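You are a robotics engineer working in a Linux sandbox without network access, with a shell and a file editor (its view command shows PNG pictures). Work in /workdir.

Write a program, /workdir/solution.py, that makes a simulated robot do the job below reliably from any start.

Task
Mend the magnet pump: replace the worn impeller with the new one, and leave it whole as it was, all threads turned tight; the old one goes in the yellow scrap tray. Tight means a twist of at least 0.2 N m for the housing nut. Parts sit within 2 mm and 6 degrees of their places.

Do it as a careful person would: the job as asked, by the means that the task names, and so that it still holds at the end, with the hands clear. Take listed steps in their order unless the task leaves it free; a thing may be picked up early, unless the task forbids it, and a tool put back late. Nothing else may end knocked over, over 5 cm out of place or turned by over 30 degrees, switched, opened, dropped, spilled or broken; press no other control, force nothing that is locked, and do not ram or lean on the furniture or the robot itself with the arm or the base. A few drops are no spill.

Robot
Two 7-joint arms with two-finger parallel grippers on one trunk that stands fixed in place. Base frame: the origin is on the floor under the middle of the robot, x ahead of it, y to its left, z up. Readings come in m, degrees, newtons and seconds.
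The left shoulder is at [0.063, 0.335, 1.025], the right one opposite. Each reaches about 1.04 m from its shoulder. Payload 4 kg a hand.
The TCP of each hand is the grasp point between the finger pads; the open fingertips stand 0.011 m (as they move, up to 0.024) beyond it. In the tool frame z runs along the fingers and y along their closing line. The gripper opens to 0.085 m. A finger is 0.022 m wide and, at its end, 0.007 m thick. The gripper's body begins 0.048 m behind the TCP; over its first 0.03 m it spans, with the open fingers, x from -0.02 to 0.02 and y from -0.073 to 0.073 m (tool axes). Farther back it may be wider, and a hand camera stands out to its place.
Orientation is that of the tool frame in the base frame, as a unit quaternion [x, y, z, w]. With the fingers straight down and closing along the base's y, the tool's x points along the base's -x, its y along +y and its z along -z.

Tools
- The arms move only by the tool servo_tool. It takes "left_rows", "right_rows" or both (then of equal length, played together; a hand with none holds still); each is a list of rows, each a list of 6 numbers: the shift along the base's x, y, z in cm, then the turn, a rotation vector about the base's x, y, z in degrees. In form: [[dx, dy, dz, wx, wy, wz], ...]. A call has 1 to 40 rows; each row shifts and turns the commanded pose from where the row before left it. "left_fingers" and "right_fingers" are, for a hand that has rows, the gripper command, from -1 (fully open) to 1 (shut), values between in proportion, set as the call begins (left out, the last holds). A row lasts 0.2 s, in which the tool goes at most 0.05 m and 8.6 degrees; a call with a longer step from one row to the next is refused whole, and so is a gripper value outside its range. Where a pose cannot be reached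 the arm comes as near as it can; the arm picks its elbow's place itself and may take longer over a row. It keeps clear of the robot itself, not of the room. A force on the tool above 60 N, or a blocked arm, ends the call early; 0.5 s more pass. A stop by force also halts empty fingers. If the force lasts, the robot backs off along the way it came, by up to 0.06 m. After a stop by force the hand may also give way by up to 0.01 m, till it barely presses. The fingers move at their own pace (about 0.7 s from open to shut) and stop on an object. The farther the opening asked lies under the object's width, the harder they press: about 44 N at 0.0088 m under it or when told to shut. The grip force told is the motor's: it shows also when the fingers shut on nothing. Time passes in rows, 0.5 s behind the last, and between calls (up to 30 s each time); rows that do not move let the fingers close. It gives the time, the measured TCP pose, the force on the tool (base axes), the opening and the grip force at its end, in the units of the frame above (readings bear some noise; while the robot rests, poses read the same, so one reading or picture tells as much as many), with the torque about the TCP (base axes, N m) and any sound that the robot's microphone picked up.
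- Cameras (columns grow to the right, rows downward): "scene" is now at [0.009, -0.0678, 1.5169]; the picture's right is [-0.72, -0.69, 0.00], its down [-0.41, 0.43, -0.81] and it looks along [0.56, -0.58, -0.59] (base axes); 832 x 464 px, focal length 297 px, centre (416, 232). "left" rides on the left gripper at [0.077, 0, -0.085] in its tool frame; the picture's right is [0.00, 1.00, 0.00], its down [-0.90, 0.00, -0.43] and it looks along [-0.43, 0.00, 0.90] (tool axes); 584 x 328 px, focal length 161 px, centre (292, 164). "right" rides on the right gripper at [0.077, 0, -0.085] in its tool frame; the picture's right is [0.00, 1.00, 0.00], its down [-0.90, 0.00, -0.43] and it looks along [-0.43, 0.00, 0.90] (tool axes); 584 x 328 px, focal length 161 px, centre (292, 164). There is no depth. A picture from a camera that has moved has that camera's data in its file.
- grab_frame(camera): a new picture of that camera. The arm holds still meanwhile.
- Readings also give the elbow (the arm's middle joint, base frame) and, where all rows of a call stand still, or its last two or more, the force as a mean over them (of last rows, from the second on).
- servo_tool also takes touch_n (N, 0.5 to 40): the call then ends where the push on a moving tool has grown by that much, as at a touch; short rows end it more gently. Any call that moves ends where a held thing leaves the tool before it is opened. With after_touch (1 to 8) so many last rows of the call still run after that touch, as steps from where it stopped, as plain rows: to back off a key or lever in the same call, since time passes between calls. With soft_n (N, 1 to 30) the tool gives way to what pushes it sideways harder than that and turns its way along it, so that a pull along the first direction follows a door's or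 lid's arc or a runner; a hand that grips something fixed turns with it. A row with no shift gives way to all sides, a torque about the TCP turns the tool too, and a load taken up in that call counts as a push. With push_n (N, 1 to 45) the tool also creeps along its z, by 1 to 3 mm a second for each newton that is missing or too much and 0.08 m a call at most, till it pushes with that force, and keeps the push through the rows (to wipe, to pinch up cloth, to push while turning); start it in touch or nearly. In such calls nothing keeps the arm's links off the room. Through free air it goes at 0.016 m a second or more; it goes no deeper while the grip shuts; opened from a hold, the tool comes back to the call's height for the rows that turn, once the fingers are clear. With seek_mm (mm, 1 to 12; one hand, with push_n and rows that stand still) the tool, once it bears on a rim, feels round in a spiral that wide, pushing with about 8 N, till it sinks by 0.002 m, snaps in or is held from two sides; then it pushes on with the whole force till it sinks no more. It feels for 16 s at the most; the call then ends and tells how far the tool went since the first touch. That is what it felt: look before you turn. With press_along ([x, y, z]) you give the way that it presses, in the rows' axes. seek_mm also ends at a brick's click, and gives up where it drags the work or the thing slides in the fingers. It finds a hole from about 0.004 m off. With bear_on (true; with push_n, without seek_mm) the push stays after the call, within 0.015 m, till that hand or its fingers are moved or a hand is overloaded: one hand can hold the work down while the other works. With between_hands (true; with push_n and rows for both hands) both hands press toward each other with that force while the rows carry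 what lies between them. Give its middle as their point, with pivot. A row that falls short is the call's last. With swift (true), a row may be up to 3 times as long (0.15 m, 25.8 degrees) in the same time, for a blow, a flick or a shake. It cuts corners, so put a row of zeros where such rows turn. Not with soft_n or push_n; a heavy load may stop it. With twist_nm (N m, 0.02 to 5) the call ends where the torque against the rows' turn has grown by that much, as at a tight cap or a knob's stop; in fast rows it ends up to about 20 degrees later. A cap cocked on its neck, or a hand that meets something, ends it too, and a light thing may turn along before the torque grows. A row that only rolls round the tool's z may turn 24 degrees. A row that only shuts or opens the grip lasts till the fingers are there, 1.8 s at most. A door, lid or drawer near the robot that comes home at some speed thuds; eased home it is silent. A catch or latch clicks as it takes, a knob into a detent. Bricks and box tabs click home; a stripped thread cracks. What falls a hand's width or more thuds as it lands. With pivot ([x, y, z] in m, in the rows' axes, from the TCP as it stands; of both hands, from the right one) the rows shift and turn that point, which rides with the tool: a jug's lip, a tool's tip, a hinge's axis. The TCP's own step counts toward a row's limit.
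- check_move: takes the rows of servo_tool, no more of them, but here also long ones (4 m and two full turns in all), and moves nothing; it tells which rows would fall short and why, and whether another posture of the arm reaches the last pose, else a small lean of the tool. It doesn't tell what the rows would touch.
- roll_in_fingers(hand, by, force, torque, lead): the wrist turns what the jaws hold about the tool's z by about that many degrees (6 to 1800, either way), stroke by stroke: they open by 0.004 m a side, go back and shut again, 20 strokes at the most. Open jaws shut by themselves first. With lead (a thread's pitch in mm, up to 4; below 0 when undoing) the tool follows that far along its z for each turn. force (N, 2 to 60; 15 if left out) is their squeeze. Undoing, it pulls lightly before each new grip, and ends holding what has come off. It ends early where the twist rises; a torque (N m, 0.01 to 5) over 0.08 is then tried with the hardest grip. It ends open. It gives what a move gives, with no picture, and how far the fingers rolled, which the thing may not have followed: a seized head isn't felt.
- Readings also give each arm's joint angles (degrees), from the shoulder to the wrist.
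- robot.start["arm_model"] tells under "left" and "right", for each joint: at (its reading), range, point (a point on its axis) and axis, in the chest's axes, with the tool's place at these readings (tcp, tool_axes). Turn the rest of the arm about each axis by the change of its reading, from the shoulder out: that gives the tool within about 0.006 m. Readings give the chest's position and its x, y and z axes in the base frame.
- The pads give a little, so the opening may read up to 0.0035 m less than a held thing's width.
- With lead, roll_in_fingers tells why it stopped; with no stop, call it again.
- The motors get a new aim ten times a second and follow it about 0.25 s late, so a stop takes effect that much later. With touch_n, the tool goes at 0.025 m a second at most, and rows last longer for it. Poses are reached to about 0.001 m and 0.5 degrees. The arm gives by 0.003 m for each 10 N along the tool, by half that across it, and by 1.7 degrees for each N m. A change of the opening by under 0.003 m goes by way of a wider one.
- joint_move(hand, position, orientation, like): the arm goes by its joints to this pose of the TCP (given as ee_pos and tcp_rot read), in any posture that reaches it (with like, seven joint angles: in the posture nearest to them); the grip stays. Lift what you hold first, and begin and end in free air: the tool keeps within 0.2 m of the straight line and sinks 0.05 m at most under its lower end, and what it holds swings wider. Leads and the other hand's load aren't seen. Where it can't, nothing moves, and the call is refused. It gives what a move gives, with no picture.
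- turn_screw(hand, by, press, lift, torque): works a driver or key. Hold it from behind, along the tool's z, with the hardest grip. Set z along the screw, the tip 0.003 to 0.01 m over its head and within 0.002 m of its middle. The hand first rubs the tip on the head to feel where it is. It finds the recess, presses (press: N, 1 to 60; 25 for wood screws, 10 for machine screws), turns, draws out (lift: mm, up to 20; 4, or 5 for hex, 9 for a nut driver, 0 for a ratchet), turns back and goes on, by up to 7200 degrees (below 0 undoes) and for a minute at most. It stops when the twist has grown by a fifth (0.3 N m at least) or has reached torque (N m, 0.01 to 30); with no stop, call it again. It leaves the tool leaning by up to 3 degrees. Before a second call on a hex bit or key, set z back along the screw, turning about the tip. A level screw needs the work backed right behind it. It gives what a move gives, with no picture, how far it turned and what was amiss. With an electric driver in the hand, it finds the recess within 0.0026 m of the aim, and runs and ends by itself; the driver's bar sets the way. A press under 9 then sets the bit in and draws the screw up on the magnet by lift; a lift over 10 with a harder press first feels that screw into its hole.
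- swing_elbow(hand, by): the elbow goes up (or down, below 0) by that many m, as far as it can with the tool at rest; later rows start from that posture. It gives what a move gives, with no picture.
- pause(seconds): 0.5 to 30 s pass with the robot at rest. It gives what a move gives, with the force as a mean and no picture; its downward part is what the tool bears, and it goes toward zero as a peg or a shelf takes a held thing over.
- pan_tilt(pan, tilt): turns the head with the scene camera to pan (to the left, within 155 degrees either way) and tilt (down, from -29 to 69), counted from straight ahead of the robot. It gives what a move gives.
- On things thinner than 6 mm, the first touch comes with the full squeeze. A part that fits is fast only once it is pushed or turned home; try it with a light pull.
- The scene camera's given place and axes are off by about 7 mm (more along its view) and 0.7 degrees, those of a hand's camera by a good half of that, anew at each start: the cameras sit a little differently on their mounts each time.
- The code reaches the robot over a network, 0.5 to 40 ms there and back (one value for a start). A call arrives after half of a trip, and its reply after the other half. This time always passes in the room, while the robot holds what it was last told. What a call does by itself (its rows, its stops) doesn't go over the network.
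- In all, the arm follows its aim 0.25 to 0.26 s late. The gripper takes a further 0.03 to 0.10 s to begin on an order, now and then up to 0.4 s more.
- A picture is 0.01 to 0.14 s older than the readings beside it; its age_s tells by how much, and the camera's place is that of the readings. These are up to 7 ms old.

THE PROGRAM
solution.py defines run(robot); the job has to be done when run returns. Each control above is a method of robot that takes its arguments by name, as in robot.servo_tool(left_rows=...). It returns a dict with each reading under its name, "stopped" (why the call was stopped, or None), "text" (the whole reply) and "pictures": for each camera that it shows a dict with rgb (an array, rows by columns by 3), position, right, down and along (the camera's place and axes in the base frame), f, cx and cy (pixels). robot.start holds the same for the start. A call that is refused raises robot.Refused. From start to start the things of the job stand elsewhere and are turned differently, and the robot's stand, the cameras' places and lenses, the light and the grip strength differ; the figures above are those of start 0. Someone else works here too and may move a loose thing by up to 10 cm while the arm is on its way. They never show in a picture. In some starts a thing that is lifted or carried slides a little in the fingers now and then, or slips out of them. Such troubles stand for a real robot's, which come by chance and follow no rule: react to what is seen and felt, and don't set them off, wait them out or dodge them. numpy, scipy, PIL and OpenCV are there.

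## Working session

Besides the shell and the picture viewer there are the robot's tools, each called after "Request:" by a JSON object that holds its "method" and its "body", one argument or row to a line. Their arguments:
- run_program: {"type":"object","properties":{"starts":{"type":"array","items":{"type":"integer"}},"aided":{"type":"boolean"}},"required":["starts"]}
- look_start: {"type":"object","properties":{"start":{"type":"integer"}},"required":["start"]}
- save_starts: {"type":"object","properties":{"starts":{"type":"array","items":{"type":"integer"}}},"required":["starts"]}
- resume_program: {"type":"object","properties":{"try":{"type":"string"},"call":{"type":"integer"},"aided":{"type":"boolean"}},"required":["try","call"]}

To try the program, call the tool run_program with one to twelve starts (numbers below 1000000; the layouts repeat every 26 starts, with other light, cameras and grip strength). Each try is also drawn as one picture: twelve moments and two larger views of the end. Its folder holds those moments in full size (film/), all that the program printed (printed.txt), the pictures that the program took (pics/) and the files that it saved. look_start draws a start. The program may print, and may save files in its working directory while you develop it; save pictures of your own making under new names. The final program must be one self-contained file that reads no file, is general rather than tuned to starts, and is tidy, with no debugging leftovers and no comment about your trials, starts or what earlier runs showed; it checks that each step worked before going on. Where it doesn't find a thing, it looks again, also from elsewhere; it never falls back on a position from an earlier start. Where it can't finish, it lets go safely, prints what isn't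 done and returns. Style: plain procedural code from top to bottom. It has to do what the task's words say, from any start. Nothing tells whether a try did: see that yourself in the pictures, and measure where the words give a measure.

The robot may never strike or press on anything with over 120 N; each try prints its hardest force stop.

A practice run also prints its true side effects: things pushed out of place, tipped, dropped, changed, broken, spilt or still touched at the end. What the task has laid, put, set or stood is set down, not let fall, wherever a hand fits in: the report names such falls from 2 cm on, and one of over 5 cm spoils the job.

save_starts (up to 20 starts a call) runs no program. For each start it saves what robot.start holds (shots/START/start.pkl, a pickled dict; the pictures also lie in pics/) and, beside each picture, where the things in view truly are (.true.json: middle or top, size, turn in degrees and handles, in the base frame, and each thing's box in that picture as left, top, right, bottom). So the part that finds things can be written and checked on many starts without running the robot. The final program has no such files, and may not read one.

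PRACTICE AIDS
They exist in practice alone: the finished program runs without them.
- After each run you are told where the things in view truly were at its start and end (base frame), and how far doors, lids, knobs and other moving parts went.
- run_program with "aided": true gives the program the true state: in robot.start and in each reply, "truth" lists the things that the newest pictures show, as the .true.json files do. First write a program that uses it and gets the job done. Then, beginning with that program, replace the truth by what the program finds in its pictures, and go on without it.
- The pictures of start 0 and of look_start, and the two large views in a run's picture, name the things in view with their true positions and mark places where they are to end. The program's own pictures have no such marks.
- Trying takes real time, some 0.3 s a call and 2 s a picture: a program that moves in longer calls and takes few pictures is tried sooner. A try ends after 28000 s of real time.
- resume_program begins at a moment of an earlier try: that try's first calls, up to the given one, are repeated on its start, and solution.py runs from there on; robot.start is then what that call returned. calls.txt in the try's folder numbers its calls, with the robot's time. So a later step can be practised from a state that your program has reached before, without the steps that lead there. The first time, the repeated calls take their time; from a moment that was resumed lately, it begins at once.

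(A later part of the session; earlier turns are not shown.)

```bash
cd /workdir && cat src/d_job.py src/z_debug.py src/x_drop.py; cat lg.sh sub.py t11.py build.py
```

```text
# ---------------------------------------------------------------- finding things

def sweep(robot, shift=0.0):
    """Views of the whole bench before the right arm."""
    stops = [(0.52, y, 0) for y in (-0.55, -0.27, 0)] + [(0.68, y, 15) for y in (0, -0.27, -0.55)]
    return [look_from(robot, leaning([x - abs(shift) / 3, y + shift, S['bench'] + 0.255], lean, 180))
            for x, y, lean in stops]


def circle(robot, place, height):
    """Views of a place from three sides."""
    swings = (110, 0, -110) if swing_of(here()) > 0 else (-110, 0, 110)
    return [look_from(robot, viewpoint(place, swing, height, -0.015), WIDE_OPEN) for swing in swings]


def survey(robot):
    """Find the pump, the tray and the new impeller, and measure how the camera sits on the hand."""
    views, rough = [], None
    for shift in (0, 0.12, -0.12):
        views += sweep(robot, shift)
        for some in (views[-3:], views[-6:-3]):
            rough = pump_in(some) if rough is None else rough
        if rough is not None:
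            break
    else:
        raise RuntimeError('the pump was not found')
    rounds = ((45, 0.215, 0.03, 0), (135, 0.15, 0.03, 0), (45, 0.15, 0.03, 0), (0, 0.145, 0.06, 28),
              (-45, 0.15, 0.03, 0), (-135, 0.15, 0.03, 0))
    close = [look_from(robot, viewpoint(rough, *figures)) for figures in rounds]
    S['pump'], quality = fit_pump_and_mount(close, views, rough)
    log('pump', S['pump'], quality, S['mount'] * 1000) #D
    if quality < 0.35:
        raise Mishap('the pump could not be measured')
    S['bench'] = S['pump'][2] - SEAT['housing']
    S['parts'] = {name: seat_of(name) for name in ['worn impeller', 'housing'] + NUTS}
    S['tray'] = tray_in(views)
    if S['tray'] is None:
        S['tray'] = sweep_for_tray(robot)
    map_bench(views)
    search(robot, 'new impeller', views)
    map_bench(views)


def sweep_for_tray(robot):
    for shift in (0.05, 0.15, -0.12):
        tray = tray_in(sweep(robot, shift))
        if tray is not None:
            return tray
    raise RuntimeError('the scrap tray was not found')


def find_tray(robot):
    """Look where the tray stands now; what lies in it has gone along with it."""
    views, tray = [], None
    for swing in (0, -70, 70):
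        views.append(look_from(robot, viewpoint(S['tray'], swing, 0.2, 0.08, 10)))
        tray = tray_in(views)
        if tray is not None:
            break
    tray = sweep_for_tray(robot) if tray is None else tray
    if apart(tray, S['tray']) > 0.01:
        S['doubtful'][:] = 0
        S['lost'] |= {name for name in S['parts'] if in_tray(name)}
    S['tray'] = tray


def in_tray(name):
    waist = posed(shape_of(name)['waist'] * UP, S['parts'][name])
    return in_box(waist[:2], S['tray'], TRAY_HALF - 0.012) and waist[2] < S['bench'] + 0.05


def settled(name, pose):
    """The pose, made exact where the part stands upright on a level that is known."""
    seat = seat_of(name)
    levels = [S['bench'] + TRAY_FLOOR * in_box(pose[:2], S['tray'], TRAY_HALF)] + [seat[2]] * int(apart(pose, seat) < 0.003)
    for level in levels:
        if tilt_of(pose) < 7 and abs(pose[2] - level) < 0.003:
            waist = posed(shape_of(name)['waist'] * UP, pose)
            return np.r_[waist[:2], level, 0, 0, pose[5]]
    return pose


def search(robot, name, views=None):
    """Find a loose part however it lies: round the place where it was last, then all over the bench."""
    last = S['parts'].get(name, S['pump'])
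    log('SEARCH', name, last) #D
    S['lost'].add(name)
    views = views or circle(robot, last, 0.2)
    for shift in (0, 0.1, -0.1, None):
        for place in blobs_in(views, name, last, np.inf)[:3]:
            pose = pose_in(circle(robot, place, place[2] - S['bench'] + 0.09), name, place)
            if pose is not None:
                S['parts'][name] = settled(name, pose)
                log('found', name, S['parts'][name], true_pose(name, pose)) #D
                S['lost'].remove(name)
                S['doubtful'][:] = 0
                return
        if shift is not None:
            views = sweep(robot, shift)
            tray = tray_in(views)
            S['tray'] = S['tray'] if tray is None else tray
    raise RuntimeError(f'the {name} was not found')


def look_again(robot, name):
    """Check from where the hand is that a part has not moved; gives its pose as now seen, or None."""
    known = S['parts'][name]
    leeway = (0.003, 0.003, 0.0003, 3, 3, 3) if tilt_of(known) else (0.003, 0.003, 0, 0, 0, 0)
    pose, mark, _ = refit([look(robot)], name, known, leeway)
    log('  again', name, (pose - known) * [1000, 1000, 1000, 1, 1, 1], mark) #D
    moved = apart(pose, known) > 0.007 or abs(nearest_angle(pose[5] - known[5], 0)) > 15
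    return None if moved or mark < GOOD_MARK else pose


def height_over_seat(robot, name):
    """How high over its seat the camera finds a part that is on its pins."""
    view, seat = look(robot), seat_of(name)
    fits = [refit([view], name, raised(seat, lift), (0.0001, 0.0001, 0.002, 0.3, 0.3, 0)) for lift in (0, 0.004, 0.008)]
    pose, mark, _ = max(fits, key=lambda found: found[1])
    log('  over seat', name, (pose - seat) * [1000, 1000, 1000, 1, 1, 1], mark) #D
    if mark < GOOD_MARK - 0.1:
        lose(name, 'is not in its place')
    return pose[2] - seat[2]


# ---------------------------------------------------------------- handling

def look_at_grip(robot):
    """Measure how the held part sits between the fingers, for it may have slid."""
    shape, view = shape_of(S['held']), look(robot)
    view = in_hand_frame(dict(view, free=unhidden(view, gripper_boxes(opening()))))
    S['grip'] = grip_in(view, shape, S['grip'])
    log('  held', S['held'], S['grip'] * [1000, 1000, 1000, 1, 1, 1], true_pose(S['held'], held_pose())) #D


def let_go(robot):
    name = S['held']
    S['parts'][name], S['held'] = settled(name, held_pose()), None
    set_fingers(robot, shape_of(name)['width'] + 0.012)
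    rise(robot, 0.04)


def pick_up(robot, name):
    """Take a part however it lies, looking again at each stage of the approach, and lift it a little."""
    shape, known = shape_of(name), S['parts'][name]
    grasp = best_grasp(name, known)
    if grasp is None:
        lose(name, 'lies where the hand cannot take it')
    log('grasp', name, grasp, swing_of(grasp)) #D
    travel(robot, backed(grasp, 0.045), shape['open'])
    pose = look_again(robot, name)
    if pose is None:
        lose(name, 'is not where it was')
    S['parts'][name], grasp = pose, compose(pose, compose(inverse(known), grasp))
    move(robot, lean_into_reach(backed(grasp, 0.035)))
    if move(robot, grasp, touch_n=4, step=0.005) and np.linalg.norm((here() - grasp)[:3]) > 0.003:
        lose(name, 'could not be reached')
    pose = look_again(robot, name)
    if pose is None or apart(pose, S['parts'][name]) > 0.004:
        lose(name, 'is not where it was')
    settle(robot, grasp)
    servo(robot, STILL * 4, 0)
    if not holds(name):
        set_fingers(robot, shape['open'])
        lose(name, 'was not gripped well')
    S['held'], S['grip'] = name, compose(inverse(here()), S['parts'][name]) * [1, 0, 1, 1, 1, 1]
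    look_at_grip(robot) #D
    if rise(robot, 0.02, touch_n=15, step=0.005):
        let_go(robot)
        lose(name, 'is stuck')
    look_at_grip(robot)


def lower_and_let_go(robot, place):
    """Feel the held part down onto a level place, and leave it there."""
    name, hand = S['held'], best_hand(hands_to_lay(place))[0]
    move(robot, lean_into_reach(np.r_[hand[:2], here()[2], hand[3:]]))
    touched = move(robot, raised(hand, 0.007), touch_n=4, step=0.005)
    if touched and here()[2] > hand[2] + 0.014:
        S['doubtful'][distances(place) < 0.05] = HOUSING_HEIGHT
        raise Mishap(f'something is in the way of the {name}')
    if not touched and not feel_down(robot, 0.02):
        raise Mishap(f'the {name} found nothing to stand on')
    log('set down', name, (here() - as_hand(hand)) * [1000, 1000, 1000, 1, 1, 1], held_pose()) #D
    S['grip'][:3] += axes_of(here()).inv().apply(UP) * (hand[2] - here()[2])
    let_go(robot)
    if tilt_of(S['parts'][name]):
        search(robot, name)


def put_aside(robot):
    """Put the held part on a free spot of the bench."""
    for _ in range(5):
        spot = free_spot()
        travel(robot, raised(best_hand(hands_to_lay(spot))[0], HOUSING_HEIGHT + 0.01))
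        look_at_grip(robot)
        if not S['doubtful'][distances(spot) < shape_of(S['held'])['radius'] + 0.02].any():
            break
    lower_and_let_go(robot, spot)


def fetch(robot, name):
    """End holding a part in line with the fingers; one that is not is stood up and taken again."""
    for _ in range(5):
        if S['held']:
            put_aside(robot)
        pick_up(robot, name)
        if tilt_of(S['grip']) < 7:
            return
    raise RuntimeError(f'the {name} could not be stood up')


def probe(robot, name, yaw, offset):
    """Try the held part on its pins, shifted by an offset in the hand's axes; gives how far it sinks."""
    tip = raised(seat_of(name), PIN_TIP[kind_of(name)] - SEAT[kind_of(name)])
    if apart(held_pose(), tip) > 0.008:
        travel(robot, hand_for(raised(tip, 0.016), yaw))
    elif held_pose()[2] < tip[2] + 0.004:
        move(robot, raised(here(), tip[2] + 0.006 - held_pose()[2]))
    look_at_grip(robot)
    if name in NUTS:
        S['grip'][3:5] = 0
    tip[:3] += axes_of(hand_for(tip, yaw)).apply(offset)
    settle(robot, hand_for(raised(tip, 0.004), yaw))
    feel_down(robot, 0.013)
    log('probe', name, offset[:2] * 1000, (held_pose() - tip) * [1000, 1000, 1000, 1, 1, 1]) #D
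    return tip[2] - held_pose()[2]


def put_in(robot, name):
    """Fetch the impeller or the housing and press it home in the pump."""
    fetch(robot, name)
    seat = seat_of(name)
    yaw = None if name == 'housing' else best_hand(hands_to_lay(seat))[0][5]
    if not any(probe(robot, name, yaw, offset) > 0.005 for offset in PROBES):
        raise Mishap(f'the {name} does not go on')
    feel_down(robot, held_pose()[2] - seat[2] + 0.006, touch=8, step=0.002)
    felt = held_pose()[2] - seat[2]
    log('home', name, (held_pose() - seat) * [1000, 1000, 1000, 1, 1, 1]) #D
    let_go(robot)
    S['parts'][name] = seat
    if min(height_over_seat(robot, name), felt) > 0.0015:
        lose(name, 'does not go home')


# ---------------------------------------------------------------- nuts

def on_stud(name):
    pose, seat = S['parts'][name], seat_of(name)
    return not S['held'] and apart(pose, seat) < 0.004 and tilt_of(pose) < 15 and pose[2] < seat[2] + 0.009


def over_stud(name, lift, swing):
    """The hand pose round a nut that is unscrewed by lift, turned by swing from the easy yaw."""
    seat = seat_of(name)
    return np.r_[seat[:3] + (NUT['grasp'] + np.clip(lift, 0, THREAD)) * UP, 0, 0, easy_yaw(seat) + swing]


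def reach_round_nut(robot, name, lift, swing):
    pose = over_stud(name, lift, swing)
    travel(robot, raised(pose, 0.016), NUT_FREE)
    settle(robot, raised(pose, 0.016), 0.001)
    if move(robot, pose, touch_n=5, step=0.004) and here()[2] > pose[2] + 0.003:
        raise Mishap(f'the fingers do not get round the {name}')
    settle(robot, pose)


def wind_back(robot, pose):
    """Let go of the nut and turn the hand back round it for the next stroke."""
    start = here()
    servo(robot, STILL * 2 + [np.r_[70 * (pose - start)[:3], 0, 0, 0]] + roll_rows(pose[5] - start[5]), NUT_FREE)
    settle(robot, pose, 0.0008)


def pull_is_held(robot, force):
    """Pull lightly on the nut; tells whether the thread holds it, and then eases off again."""
    for pulls in range(1, 5):
        servo(robot, rise_row(0.0015) + STILL * 3)
        if upward_force() < -force:
            servo(robot, rise_row(-0.0015 * pulls))
            return True
    return False


def unscrew(robot, name):
    """Turn a nut off its stud and end holding it."""
    lift = S['parts'][name][2] - seat_of(name)[2]
    reach_round_nut(robot, name, lift, -STROKE / 2)
    for _ in range(30):
        servo(robot, STILL * 2 + roll_rows(STROKE) + rise_row(0.002) + STILL * 3, 0)
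        lift = min(lift + PITCH * STROKE / 360, THREAD)
        S['parts'][name] = raised(seat_of(name), lift)
        if not holds(name):
            lose(name, 'is not between the fingers')
        if upward_force() > -2.5 and not pull_is_held(robot, 2.5):
            S['held'], S['grip'] = name, np.r_[0, 0, -NUT['grasp'], 0, 0, 0]
            log('off', name, lift) #D
            rise(robot, 0.008)
            look_at_grip(robot)
            return
        wind_back(robot, over_stud(name, lift, -STROKE / 2))
    raise RuntimeError(f'the {name} does not come off')


def start_nut(robot, name):
    """Set the held nut on its stud and turn it till the thread holds it."""
    yaw, least = easy_yaw(seat_of(name)) + STROKE / 2, np.inf
    for offset in PROBES:
        sunk = probe(robot, name, yaw, offset)
        least = min(least, sunk)
        if min(0.001, least + 0.0015) < sunk < 0.007:
            foot = np.r_[seat_of(name)[:2], held_pose()[2] - 0.001, 0, 0, 0]
            way = [as_hand(hand_for(foot, yaw - turn)) for turn in np.linspace(0, STROKE, 26)]
            servo(robot, rows_along([np.r_[way[0][:2], here()[2], way[0][3:]]] + way))
            if pull_is_held(robot, 5):
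                S['held'], S['parts'][name] = None, raised(seat_of(name), THREAD)
                return
            log('  no thread') #D
            rise(robot, 0.004)
    raise Mishap(f'the {name} does not catch its thread')


def screw_on(robot, name):
    """Fetch a nut, start it on its stud and run it down till it is snug."""
    if on_stud(name):
        unscrew(robot, name)
    fetch(robot, name)
    start_nut(robot, name)
    for stroke in range(1, 20):
        wind_back(robot, over_stud(name, THREAD - stroke * PITCH * STROKE / 360, STROKE / 2))
        snug = servo(robot, STILL * 2 + roll_rows(-STROKE), 0.02, twist_nm=0.12)
        if not holds(name):
            lose(name, 'is not between the fingers')
        if snug and stroke > 7:
            break
    log('snug', name, stroke) #D
    set_fingers(robot, NUT_FREE)
    move(robot, raised(here(), 0.016))
    lift = height_over_seat(robot, name)
    S['parts'][name] = raised(seat_of(name), lift)
    if not snug or lift > 0.002:
        raise Mishap(f'the {name} does not run down')


def tighten(robot, name):
    """Turn a nut on with the hardest grip till the wrist has twice felt the twist that makes it tight."""
    felt = 0
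    for twist in TIGHT:
        reach_round_nut(robot, name, 0, 45)
        servo(robot, STILL * 4 + roll_rows(-90, 2.5), 0, twist_nm=twist)
        felt += holds(name) and 'torque' in str(S['reply']['stopped'])
        log('twist', name, twist, felt, swing_of(here()), S['reply']['right_gripper_force']) #D
        set_fingers(robot, NUT_FREE)
        move(robot, raised(here(), 0.016))
        if felt == 2:
            return
    raise RuntimeError(f'the {name} does not get tight')


# ---------------------------------------------------------------- the job

def take_off(robot, name):
    """Take a nut or the housing off the pump and put it aside."""
    if name in NUTS and on_stud(name):
        unscrew(robot, name)
    elif not S['held']:
        pick_up(robot, name)
    put_aside(robot)


def scrap(robot, name):
    """Set the worn impeller down in the tray."""
    if not S['held']:
        find_tray(robot)
        if in_tray(name) and best_grasp(name, S['parts'][name]) is None:
            return
    fetch(robot, name)
    travel(robot, raised(best_hand(hands_to_lay(S['tray']))[0], TRAY_HEIGHT + 0.012))
    look_at_grip(robot)
    tray = tray_in([look(robot)])
    if tray is None or apart(tray, S['tray']) > 0.015:
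        put_aside(robot)
        raise Mishap('the tray is not where it was')
    lower_and_let_go(robot, S['tray'])
    if look_again(robot, name) is None:
        search(robot, name)
    if not in_tray(name):
        raise Mishap(f'the {name} is not in the tray')


def check_scrap(robot, name):
    """See that the worn impeller still lies in the tray."""
    find_tray(robot)
    if name in S['lost'] or look_again(robot, name) is None:
        search(robot, name)
    if not in_tray(name):
        scrap(robot, name)


def back_off(robot):
    """Get clear after a mishap, and find what has been lost."""
    if not S['held'] and opening() > 0.005:
        set_fingers(robot, min(opening() + 0.008, WIDE_OPEN))
    for _ in range(3):
        rise(robot, 0.012)
    joints = S['reply']['right_joint angles']
    if abs(joints[4]) > 80 or joints[5] < 0 or abs(joints[2]) > 80:
        log('POSTURE', joints) #D
        rise(robot, S['bench'] + 0.3 - here()[2])
        ready_arm(robot)
    for name in sorted(S['lost']):
        search(robot, name)


def persist(robot, step, *name):
    """Carry out a step, beginning it anew after each mishap."""
    for attempt in range(10):
        try:
            if attempt:
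                back_off(robot)
            mark(step.__name__, *name) #D
            return step(robot, *name)
        except Mishap as mishap:
            trouble = mishap
            print(f'Trying again: {mishap}.')
            log('MISHAP', mishap) #D
    raise RuntimeError(trouble)


def get_ready(robot):
    """Move the left hand out of the way and bring the right one over the bench."""
    aside = np.array([0.40, 0.40, 1.12]) - robot.start['left_ee_pos']
    robot.servo_tool(left_rows=[[*(100 * aside / 14), 0, 0, 0]] * 14)
    robot.pan_tilt(pan=-15, tilt=45) #D
    ready_arm(robot)


def mend(robot, steps):
    """Do the steps in their order, striking out each one that is done."""
    get_ready(robot)
    while steps:
        persist(robot, *steps[0])
        steps.pop(0)


def withdraw(robot):
    """Put down whatever is still held, and take the hand away."""
    if S['held']:
        with suppress(RuntimeError, robot.Refused):
            persist(robot, put_aside)
    if S['held']:
        S['held'] = None
        feel_down(robot, 0.2, step=0.005)
    set_fingers(robot, min(opening() + 0.008, WIDE_OPEN))
    rise(robot, max(S['bench'] + 0.25 - here()[2], 0))


def run(robot):
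    robot = debug(robot) #D
    S.clear()
    S.update(reply=robot.start, mount=np.zeros(6), shifts=[], bench=BENCH_GUESS, held=None, parts={}, lost=set(),
             doubtful=np.zeros(MAP_SIZE))
    steps = [(survey,)] + [(take_off, name) for name in NUTS + ['housing']]
    steps += [(scrap, 'worn impeller'), (put_in, 'new impeller'), (put_in, 'housing')]
    steps += [(step, name) for step in (screw_on, tighten) for name in NUTS] + [(check_scrap, 'worn impeller')]
    try:
        mend(robot, steps)
        print('The pump is mended.')
    except (RuntimeError, robot.Refused) as trouble:
        print(f'Stopped: {trouble}. Not done:', ', '.join(' '.join([step.__name__, *name]) for step, *name in steps))
        log('FAIL', repr(trouble)) #D
    except Exception: #D
        log('CRASH', traceback.format_exc()); print(traceback.format_exc()[-600:]) #D
    dump() #D
    withdraw(robot)
import pickle, traceback, time
np.set_printoptions(precision=4, suppress=True, linewidth=250)
D = {'log': [], 'views': [], 'calls': 0, 'truth': [], 'states': {}}
def log(*a):
    D['log'].append('[%d %.0f] ' % (D['calls'], S['reply'].get('t', 0)) + ' '.join('%.3f' % x if isinstance(x, (float, np.floating)) else str(x).replace('\n', ' ') for x in a))
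def trace(rows, stops):
    r = S['reply']; tot = np.sum(rows, 0)
    extra = [l for l in r['text'].split('\n') if not l.startswith(('left_', 'right_', 'chest', 'head ', 't:', 'right joints', 'stopped', 'left joints'))]
    log('    .', len(rows), np.round(tot * [10, 10, 10, 1, 1, 1], 1), {k[-7:]: round(v, 2) for k, v in stops.items()} or '', '@', np.round(here() * [1000, 1000, 1000, 1, 1, 1], 1), 'F', r.get('right_mean force', r['right_contact_force']), 'M', r['right_ft_torque'][2], 'w', r['right_gripper_width'], 'STOP ' + r['stopped'][:150] if r['stopped'] else '', *extra)
def keep(view):
    D['views'].append(dict({k: v for k, v in view.items() if k not in ('rgb', 'free')}, call=D['calls'], here=here(), width=opening(), held=S['held'], grip=S.get('grip'), truth=D['truth'], mount=S['mount'], bench=S['bench'], state=pickle.dumps({k: S[k] for k in ('parts', 'lost', 'pump', 'tray', 'greenness') if k in S})))
def true_pose(name, pose):
    kind = kind_of(name); mid = posed(np.array({'nut': [0, 0, .0145], 'impeller': [0, 0, .022], 'housing': [-.008, 0, .028]}[kind]), pose)
    c = [t for t in D['truth'] if t['name'] == {'nut': 'housing nut', 'housing': 'pump housing'}.get(kind, name) and 'centre' in t]
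    if not c: return ''
    t = min(c, key=lambda t: np.linalg.norm(t['centre'] - mid))
    return 'ERR %s tilt %.0f/%s turn %.1f/%s' % (np.round((mid - t['centre']) * 1000, 1), tilt_of(pose), t['tilt'], pose[5], t['yaw'] + 90)
class Wrap:
    def __init__(s, robot): s.robot = robot; s.start = robot.start; s.Refused = robot.Refused
    def __getattr__(s, n):
        def f(**k):
            r = getattr(s.robot, n)(**k); D['calls'] += 1
            if 'truth' in r and n == 'grab_frame': D['truth'] = r['truth']
            return r
        return f
def debug(robot): return Wrap(robot)
def mark(*tag):
    log('MARK', *tag); D['states'][D['calls']] = pickle.dumps(S | {'reply': {k: v for k, v in S['reply'].items() if k not in ('pictures', 'truth')}})
def dump():
    open('log.txt', 'w').write('\n'.join(D['log']) + '\n')
    pickle.dump((D['views'], D['states']), open('views.pkl', 'wb'))
    print('t', S['reply'].get('t'), 'calls', D['calls'])
import random
X = {'rng': None, 'carry': False, 'count': {}, 'step': None}
_servo, _travel, _mark = servo, travel, mark
def mark(*tag):
    X['step'] = tag; _mark(*tag)
def travel(robot, goal, width=None):
    X['carry'] = True
    try: _travel(robot, goal, width)
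    finally: X['carry'] = False
def servo(robot, rows, width=None, **stops):
    if X['rng'] is None: X['rng'] = random.Random(str(robot.start['right_joint angles']) + str(robot.start['pictures']['scene']['f']) + SALT)
    rng, n = X['rng'], X['count'].get(X['step'], 0)
    if S['held'] and X['carry'] and len(rows) > 5:
        X['count'][X['step']] = n + 1
        if rng.random() < (0.65 if n == 0 else 0.0):
            u = rng.random()
            k = rng.randint(0, 3) if u < 0.4 else len(rows) - rng.randint(2, 6) if u < 0.8 else rng.randint(1, len(rows) - 2)
            if k > 0: _servo(robot, rows[:k], width)
            log('DROP', S['held'], k, len(rows), held_pose())
            return _servo(robot, rows[k:k + 2] + STILL * 2, shape_of(S['held'])['width'] + 0.015)
    return _servo(robot, rows, width, **stops)
def screw_on(robot, name):
    if on_stud(name):
        unscrew(robot, name)
    fetch(robot, name)
    start_nut(robot, name)
    set_fingers(robot, NUT_FREE)
    move(robot, raised(here(), 0.016))
def tighten(robot, name): pass
def print(*a):
    if not str(a[0]).startswith('Trying'): __import__('builtins').print(*[str(x)[:90] for x in a][:2])
SALT = 'a'
#!/bin/bash
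# lg.sh run  [from to] : log without servo traces
awk -v a=${2:-0} -v b=${3:-99999} '{n=substr($1,2)+0} n>=a && n<=b' runs/$1/log.txt | if [ -z "$4" ]; then grep -v '\]     \. '; else cat; fi | sed 's/  */ /g; s/\[ /[/g; s/ \]/]/g' | cut -c1-${W:-230}
def sub(f,a,b,n=1):
    s=open(f).read(); assert s.count(a)>=1,(f,a); assert n==0 or s.count(a)==n,(f,a,s.count(a)); open(f,'w').write(s.replace(a,b))
def func(f,name,new):
    import re
    s=open(f).read(); i=s.index(f'def {name}('); m=re.search(r'\n\n\n(?=\S)',s[i:]); j=i+m.start() if m else len(s.rstrip('\n'))
    open(f,'w').write(s[:i]+new.strip('\n')+s[j:])
A,B,C,Dj='src/a_vision.py','src/b_space.py','src/c_motion.py','src/d_job.py'
from rv import *
import time
L=lib(True); globals().update(L)
def setup(run,calls):
    V=runviews(run,L); vs=[v for v in V if v['call'] in calls]
    st=L['states']; k=max(c for c in st if c<=calls[0]); S.update(pickle.loads(st[k])); S.update(pickle.loads(vs[0]['state'])); S['held']=None; S['mount']=vs[0]['mount']; S['bench']=vs[0]['bench']
    return vs
def truth(vs,name): 
    return [(t['centre'],t['tilt'],t['yaw']+90) for t in vs[0]['truth'] if t['name']=={'housing':'pump housing'}.get(name,name)]
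if __name__=='__main__':
  for run,calls in (('017_start10',(273,275,277)),('017_start12',(279,281,283)),('017_start12',(285,287,289)),('017_start12',(291,293,295)),('017_start12',(315,317,319)),('017_start10',(359,361,363)),('017_start10',(383,385,387))):
    vs=setup(run,calls); print(run,calls,len(vs),truth(vs,'housing'))
    refit(vs,'housing',seat_of('housing'),(.003,.003,.003,8,8,8))
    B=blobs_in(vs,'housing',S['parts']['housing'],np.inf); t=time.time()
    L["log"]=lambda *a:print(*a) if "pose" in a[0] else None
    p=pose_in(vs,'housing',B[0]); L['log']=lambda *a:print(*['%.3f'%x if isinstance(x,(float,np.floating)) else x for x in a])
    print('  ->',None if p is None else (p,posed(np.array([-.008,0,.028]),p),tilt_of(p)),time.time()-t)
import sys,re
parts=[open(f'/workdir/src/{n}.py').read() for n in ('a_vision','b_space','c_motion','d_job')]
s=''.join(p.rstrip('\n')+'\n\n' for p in parts).rstrip('\n')+'\n'
if sys.argv[1]=='final':
    s=''.join(l for l in s.splitlines(True) if not l.rstrip().endswith('#D'))
else:
    s+='\n\n'+open('/workdir/src/z_debug.py').read()
    for extra in sys.argv[2:]: s+='\n'+open(extra).read()
open('/workdir/solution.py','w').write(s)
compile(s,'solution.py','exec'); print(len(s.splitlines()),'lines')
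```

```bash
cd /workdir && cat rv.py draw.py mont.py; for s in 5 11 13 14 15; do echo "== $s"; W=200 ./lg.sh 019_start$s | grep -E "DROP|MISHAP|FAIL|found|again|MARK" | tail -n 16; done
```

```text
import pickle, glob, numpy as np
from PIL import Image
from scipy.spatial.transform import Rotation as Rot
np.set_printoptions(precision=4, suppress=True, linewidth=220)
def runviews(run, ns):
    V, st = pickle.load(open(f'/workdir/runs/{run}/views.pkl','rb'))
    F = sorted(glob.glob(f'/workdir/runs/{run}/pics/*right.png'), key=lambda f:int(f.split('/')[-1].split('_')[0]))
    F = F[len(F)-len(V):]
    for v,f in zip(V,F):
        v['file']=f; v['u8']=np.array(Image.open(f).convert('RGB')); v['rgb']=v['u8'].astype(np.float32)
        v['hand']=v['here']
        ns['S']['mount']=V[-1]['mount']
        v['free']=ns['unhidden'](v,ns['gripper_boxes'](v['width']))
    ns['S']['bench']=V[-1]['bench']; ns['S']['mount']=V[-1]['mount']; ns['states']=st
    return V
def lib(verbose=False):
    ns={'log':(lambda *a:print(*['%.3f'%x if isinstance(x,(float,np.floating)) else x for x in a])) if verbose else (lambda *a:None)}
    exec(''.join(open(f'/workdir/src/{n}.py').read() for n in ('a_vision','b_space','c_motion','d_job')),ns)
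    return ns
import numpy as np, cv2
def overlay(L,view,shape,pose,half=45,scale=5):
    eye=L['posed'](L['camera'](view)[0],L['inverse'](pose))
    P,_,_,_=L['edges_of'](shape,eye); vis=~L['hidden'](eye,P,shape['bulk'])
    px=L['project'](view,L['posed'](P,pose)); c=np.round(px.mean(0)).astype(int)
    im=np.pad(view['rgb']*(0.7+0.3*view['free'][...,None]),((200,200),(200,200),(0,0))).astype(np.uint8)
    c=np.clip(c,0,[583,327])
    im=cv2.resize(im[c[1]+200-half:c[1]+200+half,c[0]+200-half:c[0]+200+half],None,fx=scale,fy=scale,interpolation=cv2.INTER_CUBIC)
    for p in px[vis]:
        q=((p-c+half+.5)*scale).astype(int); cv2.circle(im,(int(q[0]),int(q[1])),1,(255,0,0),-1)
    return im
import sys
from PIL import Image, ImageDraw
def mont(files,out,cols=2,scale=1.0,crop=None):
    ims=[]
    for f in files:
        im=Image.open(f).convert('RGB') if isinstance(f,str) else Image.fromarray(f)
        if crop: im=im.crop(crop)
        im=im.resize((int(im.width*scale),int(im.height*scale)),Image.LANCZOS)
        if isinstance(f,str): ImageDraw.Draw(im).text((3,3),'/'.join(f.split('/')[-3:]),fill=(255,0,255))
        ims.append(im)
    w=max(i.width for i in ims);h=max(i.height for i in ims)
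    rows=(len(ims)+cols-1)//cols
    M=Image.new('RGB',(w*cols,h*rows))
    for k,i in enumerate(ims): M.paste(i,((k%cols)*w,(k//cols)*h))
    M.save(out)
if __name__=='__main__':
    crop=None if sys.argv[4]=='-' else tuple(map(int,sys.argv[4].split(',')))
    mont(sys.argv[5:],sys.argv[1],int(sys.argv[2]),float(sys.argv[3]),crop)
== 5
[193 378] MARK take_off first nut
[193 378] MISHAP the first nut lies where the hand cannot take it
[209 404] found first nut [0.7304 -0.044 0.7541 -136.2032 -116.9314 78.3101] ERR [0.3 0.1 0.6] tilt 180/180 turn 78.3/187.0
[209 404] MARK take_off first nut
[209 404] MISHAP the first nut lies where the hand cannot take it
[225 430] found first nut [0.7306 -0.0439 0.7541 -81.5902 -159.1026 124.5875] ERR [0.4 0.3 0.6] tilt 179/180 turn 124.6/187.0
[225 430] MARK take_off first nut
[225 430] MISHAP the first nut lies where the hand cannot take it
[241 456] found first nut [0.7304 -0.044 0.7543 -130.574 -121.5825 83.5924] ERR [0.1 0.3 0.8] tilt 178/180 turn 83.6/187.0
[241 456] MARK take_off first nut
[241 456] MISHAP the first nut lies where the hand cannot take it
[257 482] found first nut [0.7305 -0.0437 0.7546 55.3405 -170.2185 -148.0454] ERR [0.3 0.2 1.1] tilt 179/180 turn -148.0/187.0
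[257 482] MARK take_off first nut
[259 488] again first nut [0.9276 -0.1389 0.0689 -58.1136 -6.5322 322.2148] 0.754
[259 488] MISHAP the first nut is not where it was
[259 488] FAIL RuntimeError(Mishap('the first nut is not where it was'))
== 11
[326 639] MARK take_off second nut
[328 644] again second nut [1.1259 0.9587 -0.0286 241.3632 -122.9686 -161.9072] 0.723
[328 644] MISHAP the second nut is not where it was
[344 668] found second nut [0.6549 -0.1612 0.7539 0.8105 -178.5595 168.5061] ERR [0.5 0.7 0.5] tilt 179/180 turn 168.5/104.0
[344 668] MARK take_off second nut
[346 673] again second nut [0.6765 -2.2994 -0.0179 -140.5013 73.9791 -106.8961] 0.615
[346 673] MISHAP the second nut is not where it was
[362 698] found second nut [0.6544 -0.1613 0.7545 -176.1418 33.2873 -21.0421] ERR [0.4 0.9 1.] tilt 179/180 turn -21.0/104.0
[362 698] MARK take_off second nut
[364 702] again second nut [1.3791 -0.3954 -0.004 163.1327 -209.6044 192.9572] 0.688
[364 702] MISHAP the second nut is not where it was
[380 727] found second nut [0.6543 -0.1614 0.7544 -172.5763 50.4742 -172.1617] ERR [0.4 0.7 0.9] tilt 180/180 turn -172.2/104.0
[380 727] MARK take_off second nut
[382 732] again second nut [-0.2178 0.3409 0.0261 345.443 -7.9395 60.2478] 0.828
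[382 732] MISHAP the second nut is not where it was
[382 732] FAIL RuntimeError(Mishap('the second nut is not where it was'))
== 13
[378 764] MISHAP the third nut is not where it was
[394 791] found third nut [0.6731 -0.33 0.753 72.1602 -164.0238 -132.6367] ERR [-0.1 -0. -0.5] tilt 179/180 turn -132.6/3.0
[394 791] MARK take_off third nut
[394 791] MISHAP the third nut lies where the hand cannot take it
[410 816] found third nut [0.673 -0.3299 0.7537 -32.4299 -176.3544 159.5219] ERR [-0.2 0.1 0.2] tilt 179/180 turn 159.5/3.0
[410 816] MARK take_off third nut
[412 822] again third nut [1.6816 -0.9399 -0.097 -19.8824 10.2906 -14.1206] 0.623
[414 829] MISHAP the third nut could not be reached
[432 865] found third nut [0.6733 -0.33 0.7534 16.2574 -178.0187 -169.0619] ERR [-0. 0. -0.1] tilt 179/180 turn -169.1/3.0
[432 865] MARK take_off third nut
[432 865] MISHAP the third nut lies where the hand cannot take it
[448 890] found third nut [0.673 -0.3302 0.7542 -153.4825 -92.0669 62.35] ERR [-0.2 0.1 0.7] tilt 179/180 turn 62.3/3.0
[448 890] MARK take_off third nut
[450 896] again third nut [0.8821 0.1638 0.1682 214.1159 -76.64 -202.4391] 0.594
[450 896] MISHAP the third nut is not where it was
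[450 896] FAIL RuntimeError(Mishap('the third nut is not where it was'))
== 14
[698 1250] MARK screw_on third nut
[700 1256] again third nut [2.433 -0.0253 -0.4735 -141.1328 -97.8783 -118.8368] 0.783
[700 1256] MISHAP the third nut is not where it was
[716 1283] found third nut [0.6784 -0.2695 0.7541 158.3543 -84.9964 -39.6637] ERR [0.4 -0.6 0.6] tilt 180/180 turn -39.7/182.0
[716 1283] MARK screw_on third nut
[718 1290] again third nut [2.353 -0.0284 -0.3607 -145.422 -85.6072 -114.6234] 0.667
[718 1290] MISHAP the third nut is not where it was
[734 1316] found third nut [0.6784 -0.2697 0.7544 44.7133 174.1787 164.256] ERR [0.5 -0.7 0.9] tilt 180/180 turn 164.3/182.0
[734 1316] MARK screw_on third nut
[736 1321] again third nut [1.7841 -0.4069 -0.0291 -97.6142 -341.7562 -6.263] 0.812
[738 1327] MISHAP the third nut could not be reached
[756 1364] found third nut [0.7023 -0.2701 0.7543 177.7513 -12.8492 -14.6791] ERR [0.3 -0.6 0.8] tilt 178/180 turn -14.7/169.0
[756 1364] MARK screw_on third nut
[758 1372] again third nut [0.358 -0.3751 -0.0894 -252.1968 -145.8637 137.9399] 0.569
[758 1372] MISHAP the third nut is not where it was
[758 1372] FAIL RuntimeError(Mishap('the third nut is not where it was'))
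== 15
[669 1211] MARK screw_on first nut
[671 1217] again first nut [-0.3672 0.0854 0.1089 -76.4742 -344.7244 318.2482] 0.846
[671 1217] MISHAP the first nut is not where it was
[687 1243] found first nut [0.68 -0.0202 0.7543 -154.634 -91.1006 83.3482] ERR [-0. -0.1 0.8] tilt 179/180 turn 83.3/-17.0
[687 1243] MARK screw_on first nut
[689 1248] again first nut [0.9433 -1.0504 -0.011 49.7002 -50.5111 45.8301] 0.750
[689 1248] MISHAP the first nut is not where it was
[705 1274] found first nut [0.6799 -0.0201 0.7544 -138.0136 114.9421 -49.9567] ERR [-0.1 0. 0.9] tilt 180/180 turn -50.0/-17.0
[705 1274] MARK screw_on first nut
[707 1279] again first nut [1.4091 -0.6289 -0.0053 93.7799 -285.2312 -129.5571] 0.800
[707 1279] MISHAP the first nut is not where it was
[723 1305] found first nut [0.6801 -0.0202 0.7534 -152.9126 -93.7707 59.0445] ERR [-0. -0.1 -0.1] tilt 179/180 turn 59.0/-17.0
[723 1305] MARK screw_on first nut
[725 1310] again first nut [0.7446 -0.9182 0.1127 49.5776 -49.0414 45.1878] 0.750
[725 1310] MISHAP the first nut is not where it was
[725 1310] FAIL RuntimeError(Mishap('the first nut is not where it was'))
```

```bash
cd /workdir && for s in 0 2 4 5 6 7 9 11 13 14 15 16; do echo "== $s"; W=170 ./lg.sh 019_start$s | grep -E "DROP|found" | awk '/DROP/{print; n=0; next} {n++; if(n<=2) print "     ", $0}' | sed 's/ turn .*//' | tail -n 30; done | cut -c1-150
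```

```text
== 0
      [33 61] found new impeller [0.8607 -0.2919 0.7251 0. 0. -0.5668] ERR [1.1 0.1 0.3] tilt 1/0
[180 400] DROP second nut 2 16 [0.6925 -0.1626 0.8252 -0.5001 0.485 -69.3179]
      [197 425] found second nut [0.693 -0.1631 0.7968 0.1089 0.6375 -9.8213] ERR [0.2 -0.1 0.3] tilt 1/0
[290 627] DROP third nut 16 19 [0.7362 -0.4273 0.8211 -0.1068 0.1219 172.4328]
      [307 655] found third nut [0.7368 -0.4275 0.7251 0. 0. -10.9495] ERR [0.8 0.4 0.9] tilt 1/0
      [328 692] found third nut [0.8312 -0.3737 0.7366 58.5473 -65.8849 -12.5216] ERR [0.3 0.7 0.1] tilt 88/90
[372 767] DROP housing 7 13 [0.6911 -0.4033 0.8204 0.5717 0.0771 -10.6003]
      [389 794] found housing [0.6883 -0.4064 0.746 7.6567 18.1156 -9.3593] ERR [0.5 0. 0.] tilt 20/20
[423 846] DROP worn impeller 10 14 [0.5937 -0.3854 0.8179 0.149 -0.0438 -61.9684]
      [440 873] found worn impeller [0.5944 -0.3865 0.7291 0. 0. 10.5109] ERR [0.3 0.4 -0.1] tilt 1/0
[473 913] DROP new impeller 5 15 [0.8198 -0.225 0.8026 -0.2177 0.6287 5.5528]
      [490 941] found new impeller [0.9129 -0.1409 0.7702 -23.7682 178.1381 -165.3329] ERR [0. 0.1 1.2] tilt 180/180
      [506 968] found new impeller [0.9133 -0.1406 0.7702 51.8622 171.4456 145.4239] ERR [0.6 0.3 1.2] tilt 179/180
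== 2
      [33 60] found new impeller [0.7124 0.0103 0.725 0. 0. -21.5643] ERR [0.6 0.1 -0.] tilt 1/0
[186 416] DROP second nut 6 16 [0.6693 -0.0549 0.8244 -0.1449 0.3322 -96.]
      [203 444] found second nut [0.6657 -0.0454 0.725 0. 0. -28.0756] ERR [-0.4 0.7 0.1] tilt 1/0
[301 635] DROP third nut 12 18 [0.6091 -0.2286 0.8258 0.2734 0.31 -150.2036]
      [318 662] found third nut [0.6035 -0.2292 0.725 0. 0. -4.8356] ERR [0.3 -0.1 0.1] tilt 1/0
[346 701] DROP housing 11 15 [0.7261 -0.5028 0.8166 0.0269 0.0876 -16.7839]
      [363 729] found housing [0.7095 -0.4994 0.725 0. 0. -17.0059] ERR [0.8 0. 0.3] tilt 0/0
[401 780] DROP worn impeller 8 12 [0.6516 -0.3666 0.8138 0.1307 0.3504 -33.7113]
      [418 808] found worn impeller [0.6491 -0.3671 0.729 0. 0. -1.3721] ERR [0.1 -0.1 -0.3] tilt 0/0
[453 850] DROP new impeller 6 11 [0.7107 -0.1037 0.8164 -0.0764 0.1779 -30.0024]
      [470 878] found new impeller [0.7383 -0.049 0.7446 23.9738 -72.2188 -5.8987] ERR [0. -0.7 1.9] tilt 76/75
== 4
      [33 60] found new impeller [0.6613 -0.0194 0.7248 0. 0. 14.6342] ERR [0.2 0.6 -0.6] tilt 0/0
[185 406] DROP second nut 0 16 [0.6935 -0.111 0.8133 -0.0092 0.4131 -64.8369]
      [202 431] found second nut [0.6933 -0.1126 0.7969 0.5228 -0.437 -2.3222] ERR [0.2 0.2 0.4] tilt 1/0
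[307 630] DROP third nut 3 20 [0.693 -0.2072 0.8576 -0.7781 -0.2797 -73.0748]
      [324 656] found third nut [0.693 -0.2068 0.797 -0.2453 0.3598 30.4218] ERR [0.1 0.2 0.5] tilt 0/0
[358 711] DROP housing 2 13 [0.7124 -0.1594 0.8171 -0.1513 0.1336 0.1064]
      [375 738] found housing [0.7566 -0.2122 0.7699 34.8163 31.6921 -27.7965] ERR [-0.1 0.6 0.5] tilt 47/47
[407 786] DROP worn impeller 7 11 [0.6787 -0.3094 0.8141 0.0648 0.1731 32.5857]
      [424 812] found worn impeller [0.6793 -0.3096 0.7288 0. 0. 7.0955] ERR [0.2 0.4 -0.9] tilt 0/0
[461 858] DROP new impeller 8 10 [0.7105 -0.1624 0.815 0.0742 -0.1289 31.751]
      [478 884] found new impeller [0.7104 -0.1592 0.7568 0. 0. 7.8899] ERR [0. 0.6 -0.5] tilt 2/0
[539 958] DROP first nut 14 19 [0.7528 -0.154 0.8572 0.5743 -2.5758 -74.7248]
      [556 984] found first nut [0.7187 -0.0429 0.7307 49.046 -52.2256 20.2959] ERR [0.6 0.7 -0.8] tilt 72/73
      [589 1037] found first nut [0.6859 -0.0266 0.7372 -80.8637 -37.7777 -11.2258] ERR [-0.2 -0.5 0.4] tilt 89/90
[648 1118] DROP second nut 1 16 [0.5953 0.0473 0.7863 0.0348 -0.1091 -145.3055]
      [665 1145] found second nut [0.5943 0.0466 0.7248 0. 0. -11.2912] ERR [0.3 0.7 0.4] tilt 0/0
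[704 1199] DROP third nut 6 17 [0.6133 0.0499 0.8556 0.3242 -0.1551 -164.8247]
      [721 1225] found third nut [0.6121 0.0487 0.7248 0. 0. 31.635] ERR [0.1 0.7 0.4] tilt 0/0
== 5
      [33 61] found new impeller [0.5317 -0.3229 0.7251 0. 0. -1.269] ERR [-0.4 -0.1 -0.8] tilt 1/0
[110 243] DROP first nut 14 18 [0.6882 -0.0107 0.841 0.2046 -0.5352 -138.1636]
      [127 271] found first nut [0.7305 -0.0438 0.754 -89.17 -155.5293 120.2183] ERR [0.3 0.3 0.5] tilt 179/180
      [143 297] found first nut [0.7304 -0.0438 0.754 -26.181 -177.7624 162.82] ERR [0.3 0.2 0.5] tilt 180/180
== 6
      [33 61] found new impeller [0.5972 -0.3768 0.7252 0. 0. 17.9699] ERR [0.8 0. 0.4] tilt 2/0
[352 690] DROP housing 1 12 [0.6145 0.07 0.7804 -0.2098 0.2477 36.3795]
      [369 718] found housing [0.6176 0.073 0.7252 0. 0. 36.3487] ERR [0.1 0.2 0.3] tilt 0/0
[406 768] DROP first nut 3 18 [0.6875 -0.0104 0.8412 0.1649 -0.1964 -138.1678]
      [423 796] found first nut [0.6969 -0.0146 0.7316 26.8447 67.6387 21.2695] ERR [-0.2 0.3 -0.1] tilt 73/73
      [454 848] found first nut [0.6957 -0.0246 0.7311 -64.3771 -32.8092 173.3694] ERR [0.4 -0.3 -0.5] tilt 72/73
[542 965] DROP third nut 5 19 [0.6227 -0.2721 0.8246 -0.0112 -0.0188 -159.4911]
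      [559 992] found third nut [0.6232 -0.271 0.7252 0. 0. -2.6532] ERR [0.1 0. -0.1] tilt 0/0
== 7
      [33 60] found new impeller [0.5704 -0.3505 0.7254 0. 0. -10.3069] ERR [0.4 -0.4 -0.1] tilt 0/0
[102 229] DROP first nut 0 17 [0.7597 -0.2597 0.8136 0.25 -0.056 -78.3934]
      [119 253] found first nut [0.7599 -0.26 0.7975 -0.0724 0.2036 -14.1452] ERR [-0. 0.1 1.] tilt 0/0
      [154 312] found first nut [0.7387 -0.1585 0.7254 0. 0. -1.6758] ERR [-0.6 -1.2 0.8] tilt 5/0
[247 489] DROP second nut 10 16 [0.6596 -0.1495 0.8256 0.0422 -0.1065 -136.8227]
      [264 516] found second nut [0.6605 -0.1497 0.7254 0. 0. -2.3454] ERR [0.5 0.3 1.] tilt 0/0
[373 719] DROP housing 10 15 [0.6261 -0.5575 0.8217 -0.3258 0.235 -21.6383]
      [390 746] found housing [0.6251 -0.5727 0.7254 0. 0. -37.8948] ERR [-0.2 0.3 0.1] tilt 0/0
[421 792] DROP worn impeller 10 12 [0.7006 -0.4701 0.7938 0.3681 -0.2337 41.304]
      [438 818] found worn impeller [0.7012 -0.4706 0.7294 0. 0. -5.2024] ERR [0.1 0.5 -1.2] tilt 1/0
      [526 935] found first nut [0.6727 -0.159 0.7316 -40.6695 59.443 22.5829] ERR [-1. -0.2 0.1] tilt 72/73
[541 952] DROP first nut 3 14 [0.6723 -0.1609 0.7981 -28.2256 41.561 22.4049]
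      [558 979] found first nut [0.6738 -0.1696 0.7317 -6.9237 82.362 7.0516] ERR [-0.8 -0.4 -2.4] tilt 83/73
      [574 1004] found first nut [0.6746 -0.1697 0.731 -8.7591 72.5518 6.0158] ERR [-0.7 -0.1 -0.8] tilt 73/73
== 9
      [33 62] found new impeller [0.7669 -0.2894 0.7249 0. 0. 12.5969] ERR [-0.6 0.5 -0.8] tilt 2/0
[106 243] DROP first nut 2 17 [0.7609 -0.1597 0.841 0.8693 -3.5508 -70.1156]
      [123 268] found first nut [0.7542 -0.1453 0.8014 -77.8997 -31.8374 1.2957] ERR [-0.3 0. -0.1] tilt 84/90
      [143 302] found first nut [0.754 -0.1451 0.8008 -76.0448 -32.992 8.9053] ERR [-0.7 0.1 -0.4] tilt 83/90
== 11
      [33 60] found new impeller [0.7777 -0.1385 0.7251 0. 0. -14.0738] ERR [-0.5 0.5 -0.4] tilt 1/0
[103 230] DROP first nut 13 15 [0.6921 -0.1095 0.8152 0.0754 0.1434 -145.4492]
      [120 260] found first nut [0.6826 -0.1174 0.7305 58.7486 33.9858 6.4284] ERR [-0.7 -0. -0.] tilt 68/73
      [151 317] found first nut [0.6533 -0.0981 0.7306 64.5317 23.8821 -37.8215] ERR [-1. 0.2 -0.1] tilt 69/73
[219 467] DROP second nut 4 17 [0.6764 -0.2029 0.8259 -0.073 -0.5683 -88.3793]
      [236 492] found second nut [0.6546 -0.1615 0.754 -175.3016 -37.3903 21.9117] ERR [0.5 0.7 0.5] tilt 179/180
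      [254 521] found second nut [0.6544 -0.1614 0.7542 -152.3633 94.9419 -72.5042] ERR [0.5 0.7 0.7] tilt 180/180
== 13
      [33 59] found new impeller [0.5956 -0.1371 0.7253 0. 0. 13.0326] ERR [0.5 0.3 -0.3] tilt 2/0
[177 406] DROP second nut 11 16 [0.6307 -0.0478 0.8262 0.1282 -0.3189 -136.2057]
      [194 434] found second nut [0.6312 -0.0478 0.7253 0. 0. -1.076] ERR [0.1 0.3 0.2] tilt 1/0
[293 622] DROP third nut 8 18 [0.6586 -0.2417 0.8242 0.4395 0.3855 -120.0978]
      [310 648] found third nut [0.6732 -0.3299 0.7543 -27.279 -176.4027 162.8051] ERR [-0.2 0.2 0.8] tilt 178/180
      [328 681] found third nut [0.675 -0.3303 0.7534 -19.1503 -173.5187 163.4576] ERR [0.7 -0.2 0.] tilt 175/180
== 14
      [33 60] found new impeller [0.698 0.0034 0.7246 0. 0. -0.1998] ERR [-0.1 0.3 -0.4] tilt 0/0
[120 251] DROP first nut 3 20 [0.7627 -0.1595 0.858 1.0321 -4.0986 -70.5289]
      [137 276] found first nut [0.7597 -0.1601 0.7963 0.1564 0.7849 3.281] ERR [-0.1 -0.2 -0.3] tilt 1/0
[308 644] DROP third nut 0 18 [0.6936 -0.2074 0.8127 -0.0235 0.1604 -73.3272]
      [325 669] found third nut [0.693 -0.2069 0.7967 0.3291 0.2092 -2.0881] ERR [0. 0. 0.2] tilt 0/0
[379 751] DROP worn impeller 11 14 [0.7119 -0.3259 0.8136 0.1428 -0.1789 -59.3007]
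      [396 776] found worn impeller [0.721 -0.3503 0.7286 0. 0. -16.9809] ERR [-0.2 -0.3 -1.1] tilt 1/0
[504 917] DROP second nut 2 18 [0.6113 0.0333 0.7975 0. 0. -146.7552]
      [521 944] found second nut [0.611 0.0328 0.7246 0. 0. -8.1744] ERR [-0.1 -0.2 -0.3] tilt 1/0
[559 996] DROP third nut 16 20 [0.6889 -0.209 0.8243 -0.155 0.0525 -76.7181]
      [606 1081] found third nut [0.6785 -0.2696 0.7546 175.7491 -34.4003 -29.5226] ERR [0.5 -0.9 1.1] tilt 179/180
      [624 1114] found third nut [0.6785 -0.2696 0.7543 68.2142 -165.867 -139.2512] ERR [0.3 -0.7 0.8] tilt 179/180
== 15
      [33 62] found new impeller [0.6244 -0.3307 0.725 0. 0. 19.8164] ERR [0.5 0.7 -0.4] tilt 2/0
[176 402] DROP second nut 11 16 [0.6306 -0.0483 0.8248 0.1699 0.1918 -136.2057]
      [193 429] found second nut [0.6799 -0.0198 0.753 177.2251 1.054 0.5588] ERR [-0.1 -0.5 -0.5] tilt 177/180
      [209 456] found second nut [0.6799 -0.0199 0.7544 107.3829 143.5734 110.2891] ERR [0. -0. 0.9] tilt 179/180
[330 694] DROP third nut 2 22 [0.6927 -0.2068 0.8246 0.3681 -0.2732 -73.1668]
      [347 719] found third nut [0.6929 -0.2072 0.7968 0.1218 0.3037 -9.9049] ERR [0. -0.2 0.3] tilt 0/0
[376 768] DROP housing 1 13 [0.7098 -0.16 0.8179 -0.1088 -0.1939 0.0048]
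      [393 795] found housing [0.7108 -0.1603 0.785 0. 0. -0.7335] ERR [-0.2 -0.2 -0.1] tilt 0/0
[426 842] DROP worn impeller 3 14 [0.7163 -0.1816 0.8142 0.0077 0.0022 -8.0852]
      [443 868] found worn impeller [0.7416 -0.1732 0.8027 -75.1709 -6.829 -5.4126] ERR [-0.3 0. 0.2] tilt 75/76
      [476 924] found worn impeller [0.6039 0.0308 0.7408 45.3128 57.0296 7.9672] ERR [-0.6 -0.2 -0.7] tilt 73/75
== 16
      [33 61] found new impeller [0.5692 -0.2313 0.7253 0. 0. -12.3294] ERR [1.1 0.5 -0.3] tilt 1/0
[99 231] DROP first nut 18 20 [0.761 -0.3496 0.8156 -0.1171 -0.2279 178.7395]
      [116 258] found first nut [0.7607 -0.3487 0.7253 0. 0. -4.1641] ERR [-0.3 0.3 0.9] tilt 0/0
[203 433] DROP second nut 12 16 [0.6675 -0.0755 0.8246 -0.2518 0.0479 -148.4241]
      [220 460] found second nut [0.6663 -0.0704 0.7253 0. 0. 15.3367] ERR [0.3 -0.3 0.3] tilt 1/0
      [249 501] found second nut [0.6644 -0.0659 0.7253 0. 0. -27.8407] ERR [0.4 0.2 0.4] tilt 1/0
[350 704] DROP third nut 9 15 [0.6927 -0.3245 0.8247 0.1625 0.1981 -131.8423]
      [367 730] found third nut [0.6922 -0.3252 0.7253 0. 0. -38.2647] ERR [0.2 -0.2 0.8] tilt 0/0
[394 768] DROP housing 0 16 [0.7107 -0.2102 0.8051 -0.01 0.0735 -0.1248]
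      [411 795] found housing [0.7103 -0.2101 0.7853 0. 0. 0.046] ERR [0.3 -0.1 0.2] tilt 0/0
[449 847] DROP worn impeller 8 13 [0.636 -0.4287 0.8164 0.3846 0.258 7.7165]
      [466 872] found worn impeller [0.6356 -0.4156 0.7293 0. 0. 3.1896] ERR [0.6 0.2 -0.7] tilt 1/0
      [517 939] found new impeller [0.5673 -0.2611 0.7253 0. 0. 10.6184] ERR [0.3 -0.2 0.] tilt 1/0
[551 984] DROP housing 11 16 [0.7051 -0.3068 0.8183 -0.4762 -0.1628 -6.1074]
      [568 1011] found housing [0.7217 -0.2904 0.773 28.6391 4.4763 16.0679] ERR [0.1 0.1 0.] tilt 29/29
[601 1050] DROP first nut 1 20 [0.7604 -0.3497 0.7861 0.1165 0.1126 -4.164]
      [618 1077] found first nut [0.7603 -0.3502 0.7253 0. 0. 29.9042] ERR [0.3 -0.1 0.6] tilt 0/0
      [688 1180] found third nut [0.6821 -0.3585 0.7253 0. 0. -5.8609] ERR [0.1 0.5 0.9] tilt 0/0
[703 1196] DROP third nut 3 13 [0.6831 -0.3589 0.824 0.1465 0.2103 -5.8609]
      [720 1221] found third nut [0.6827 -0.3593 0.7253 0. 0. 40.1969] ERR [0.6 0.8 0.4] tilt 1/0
```

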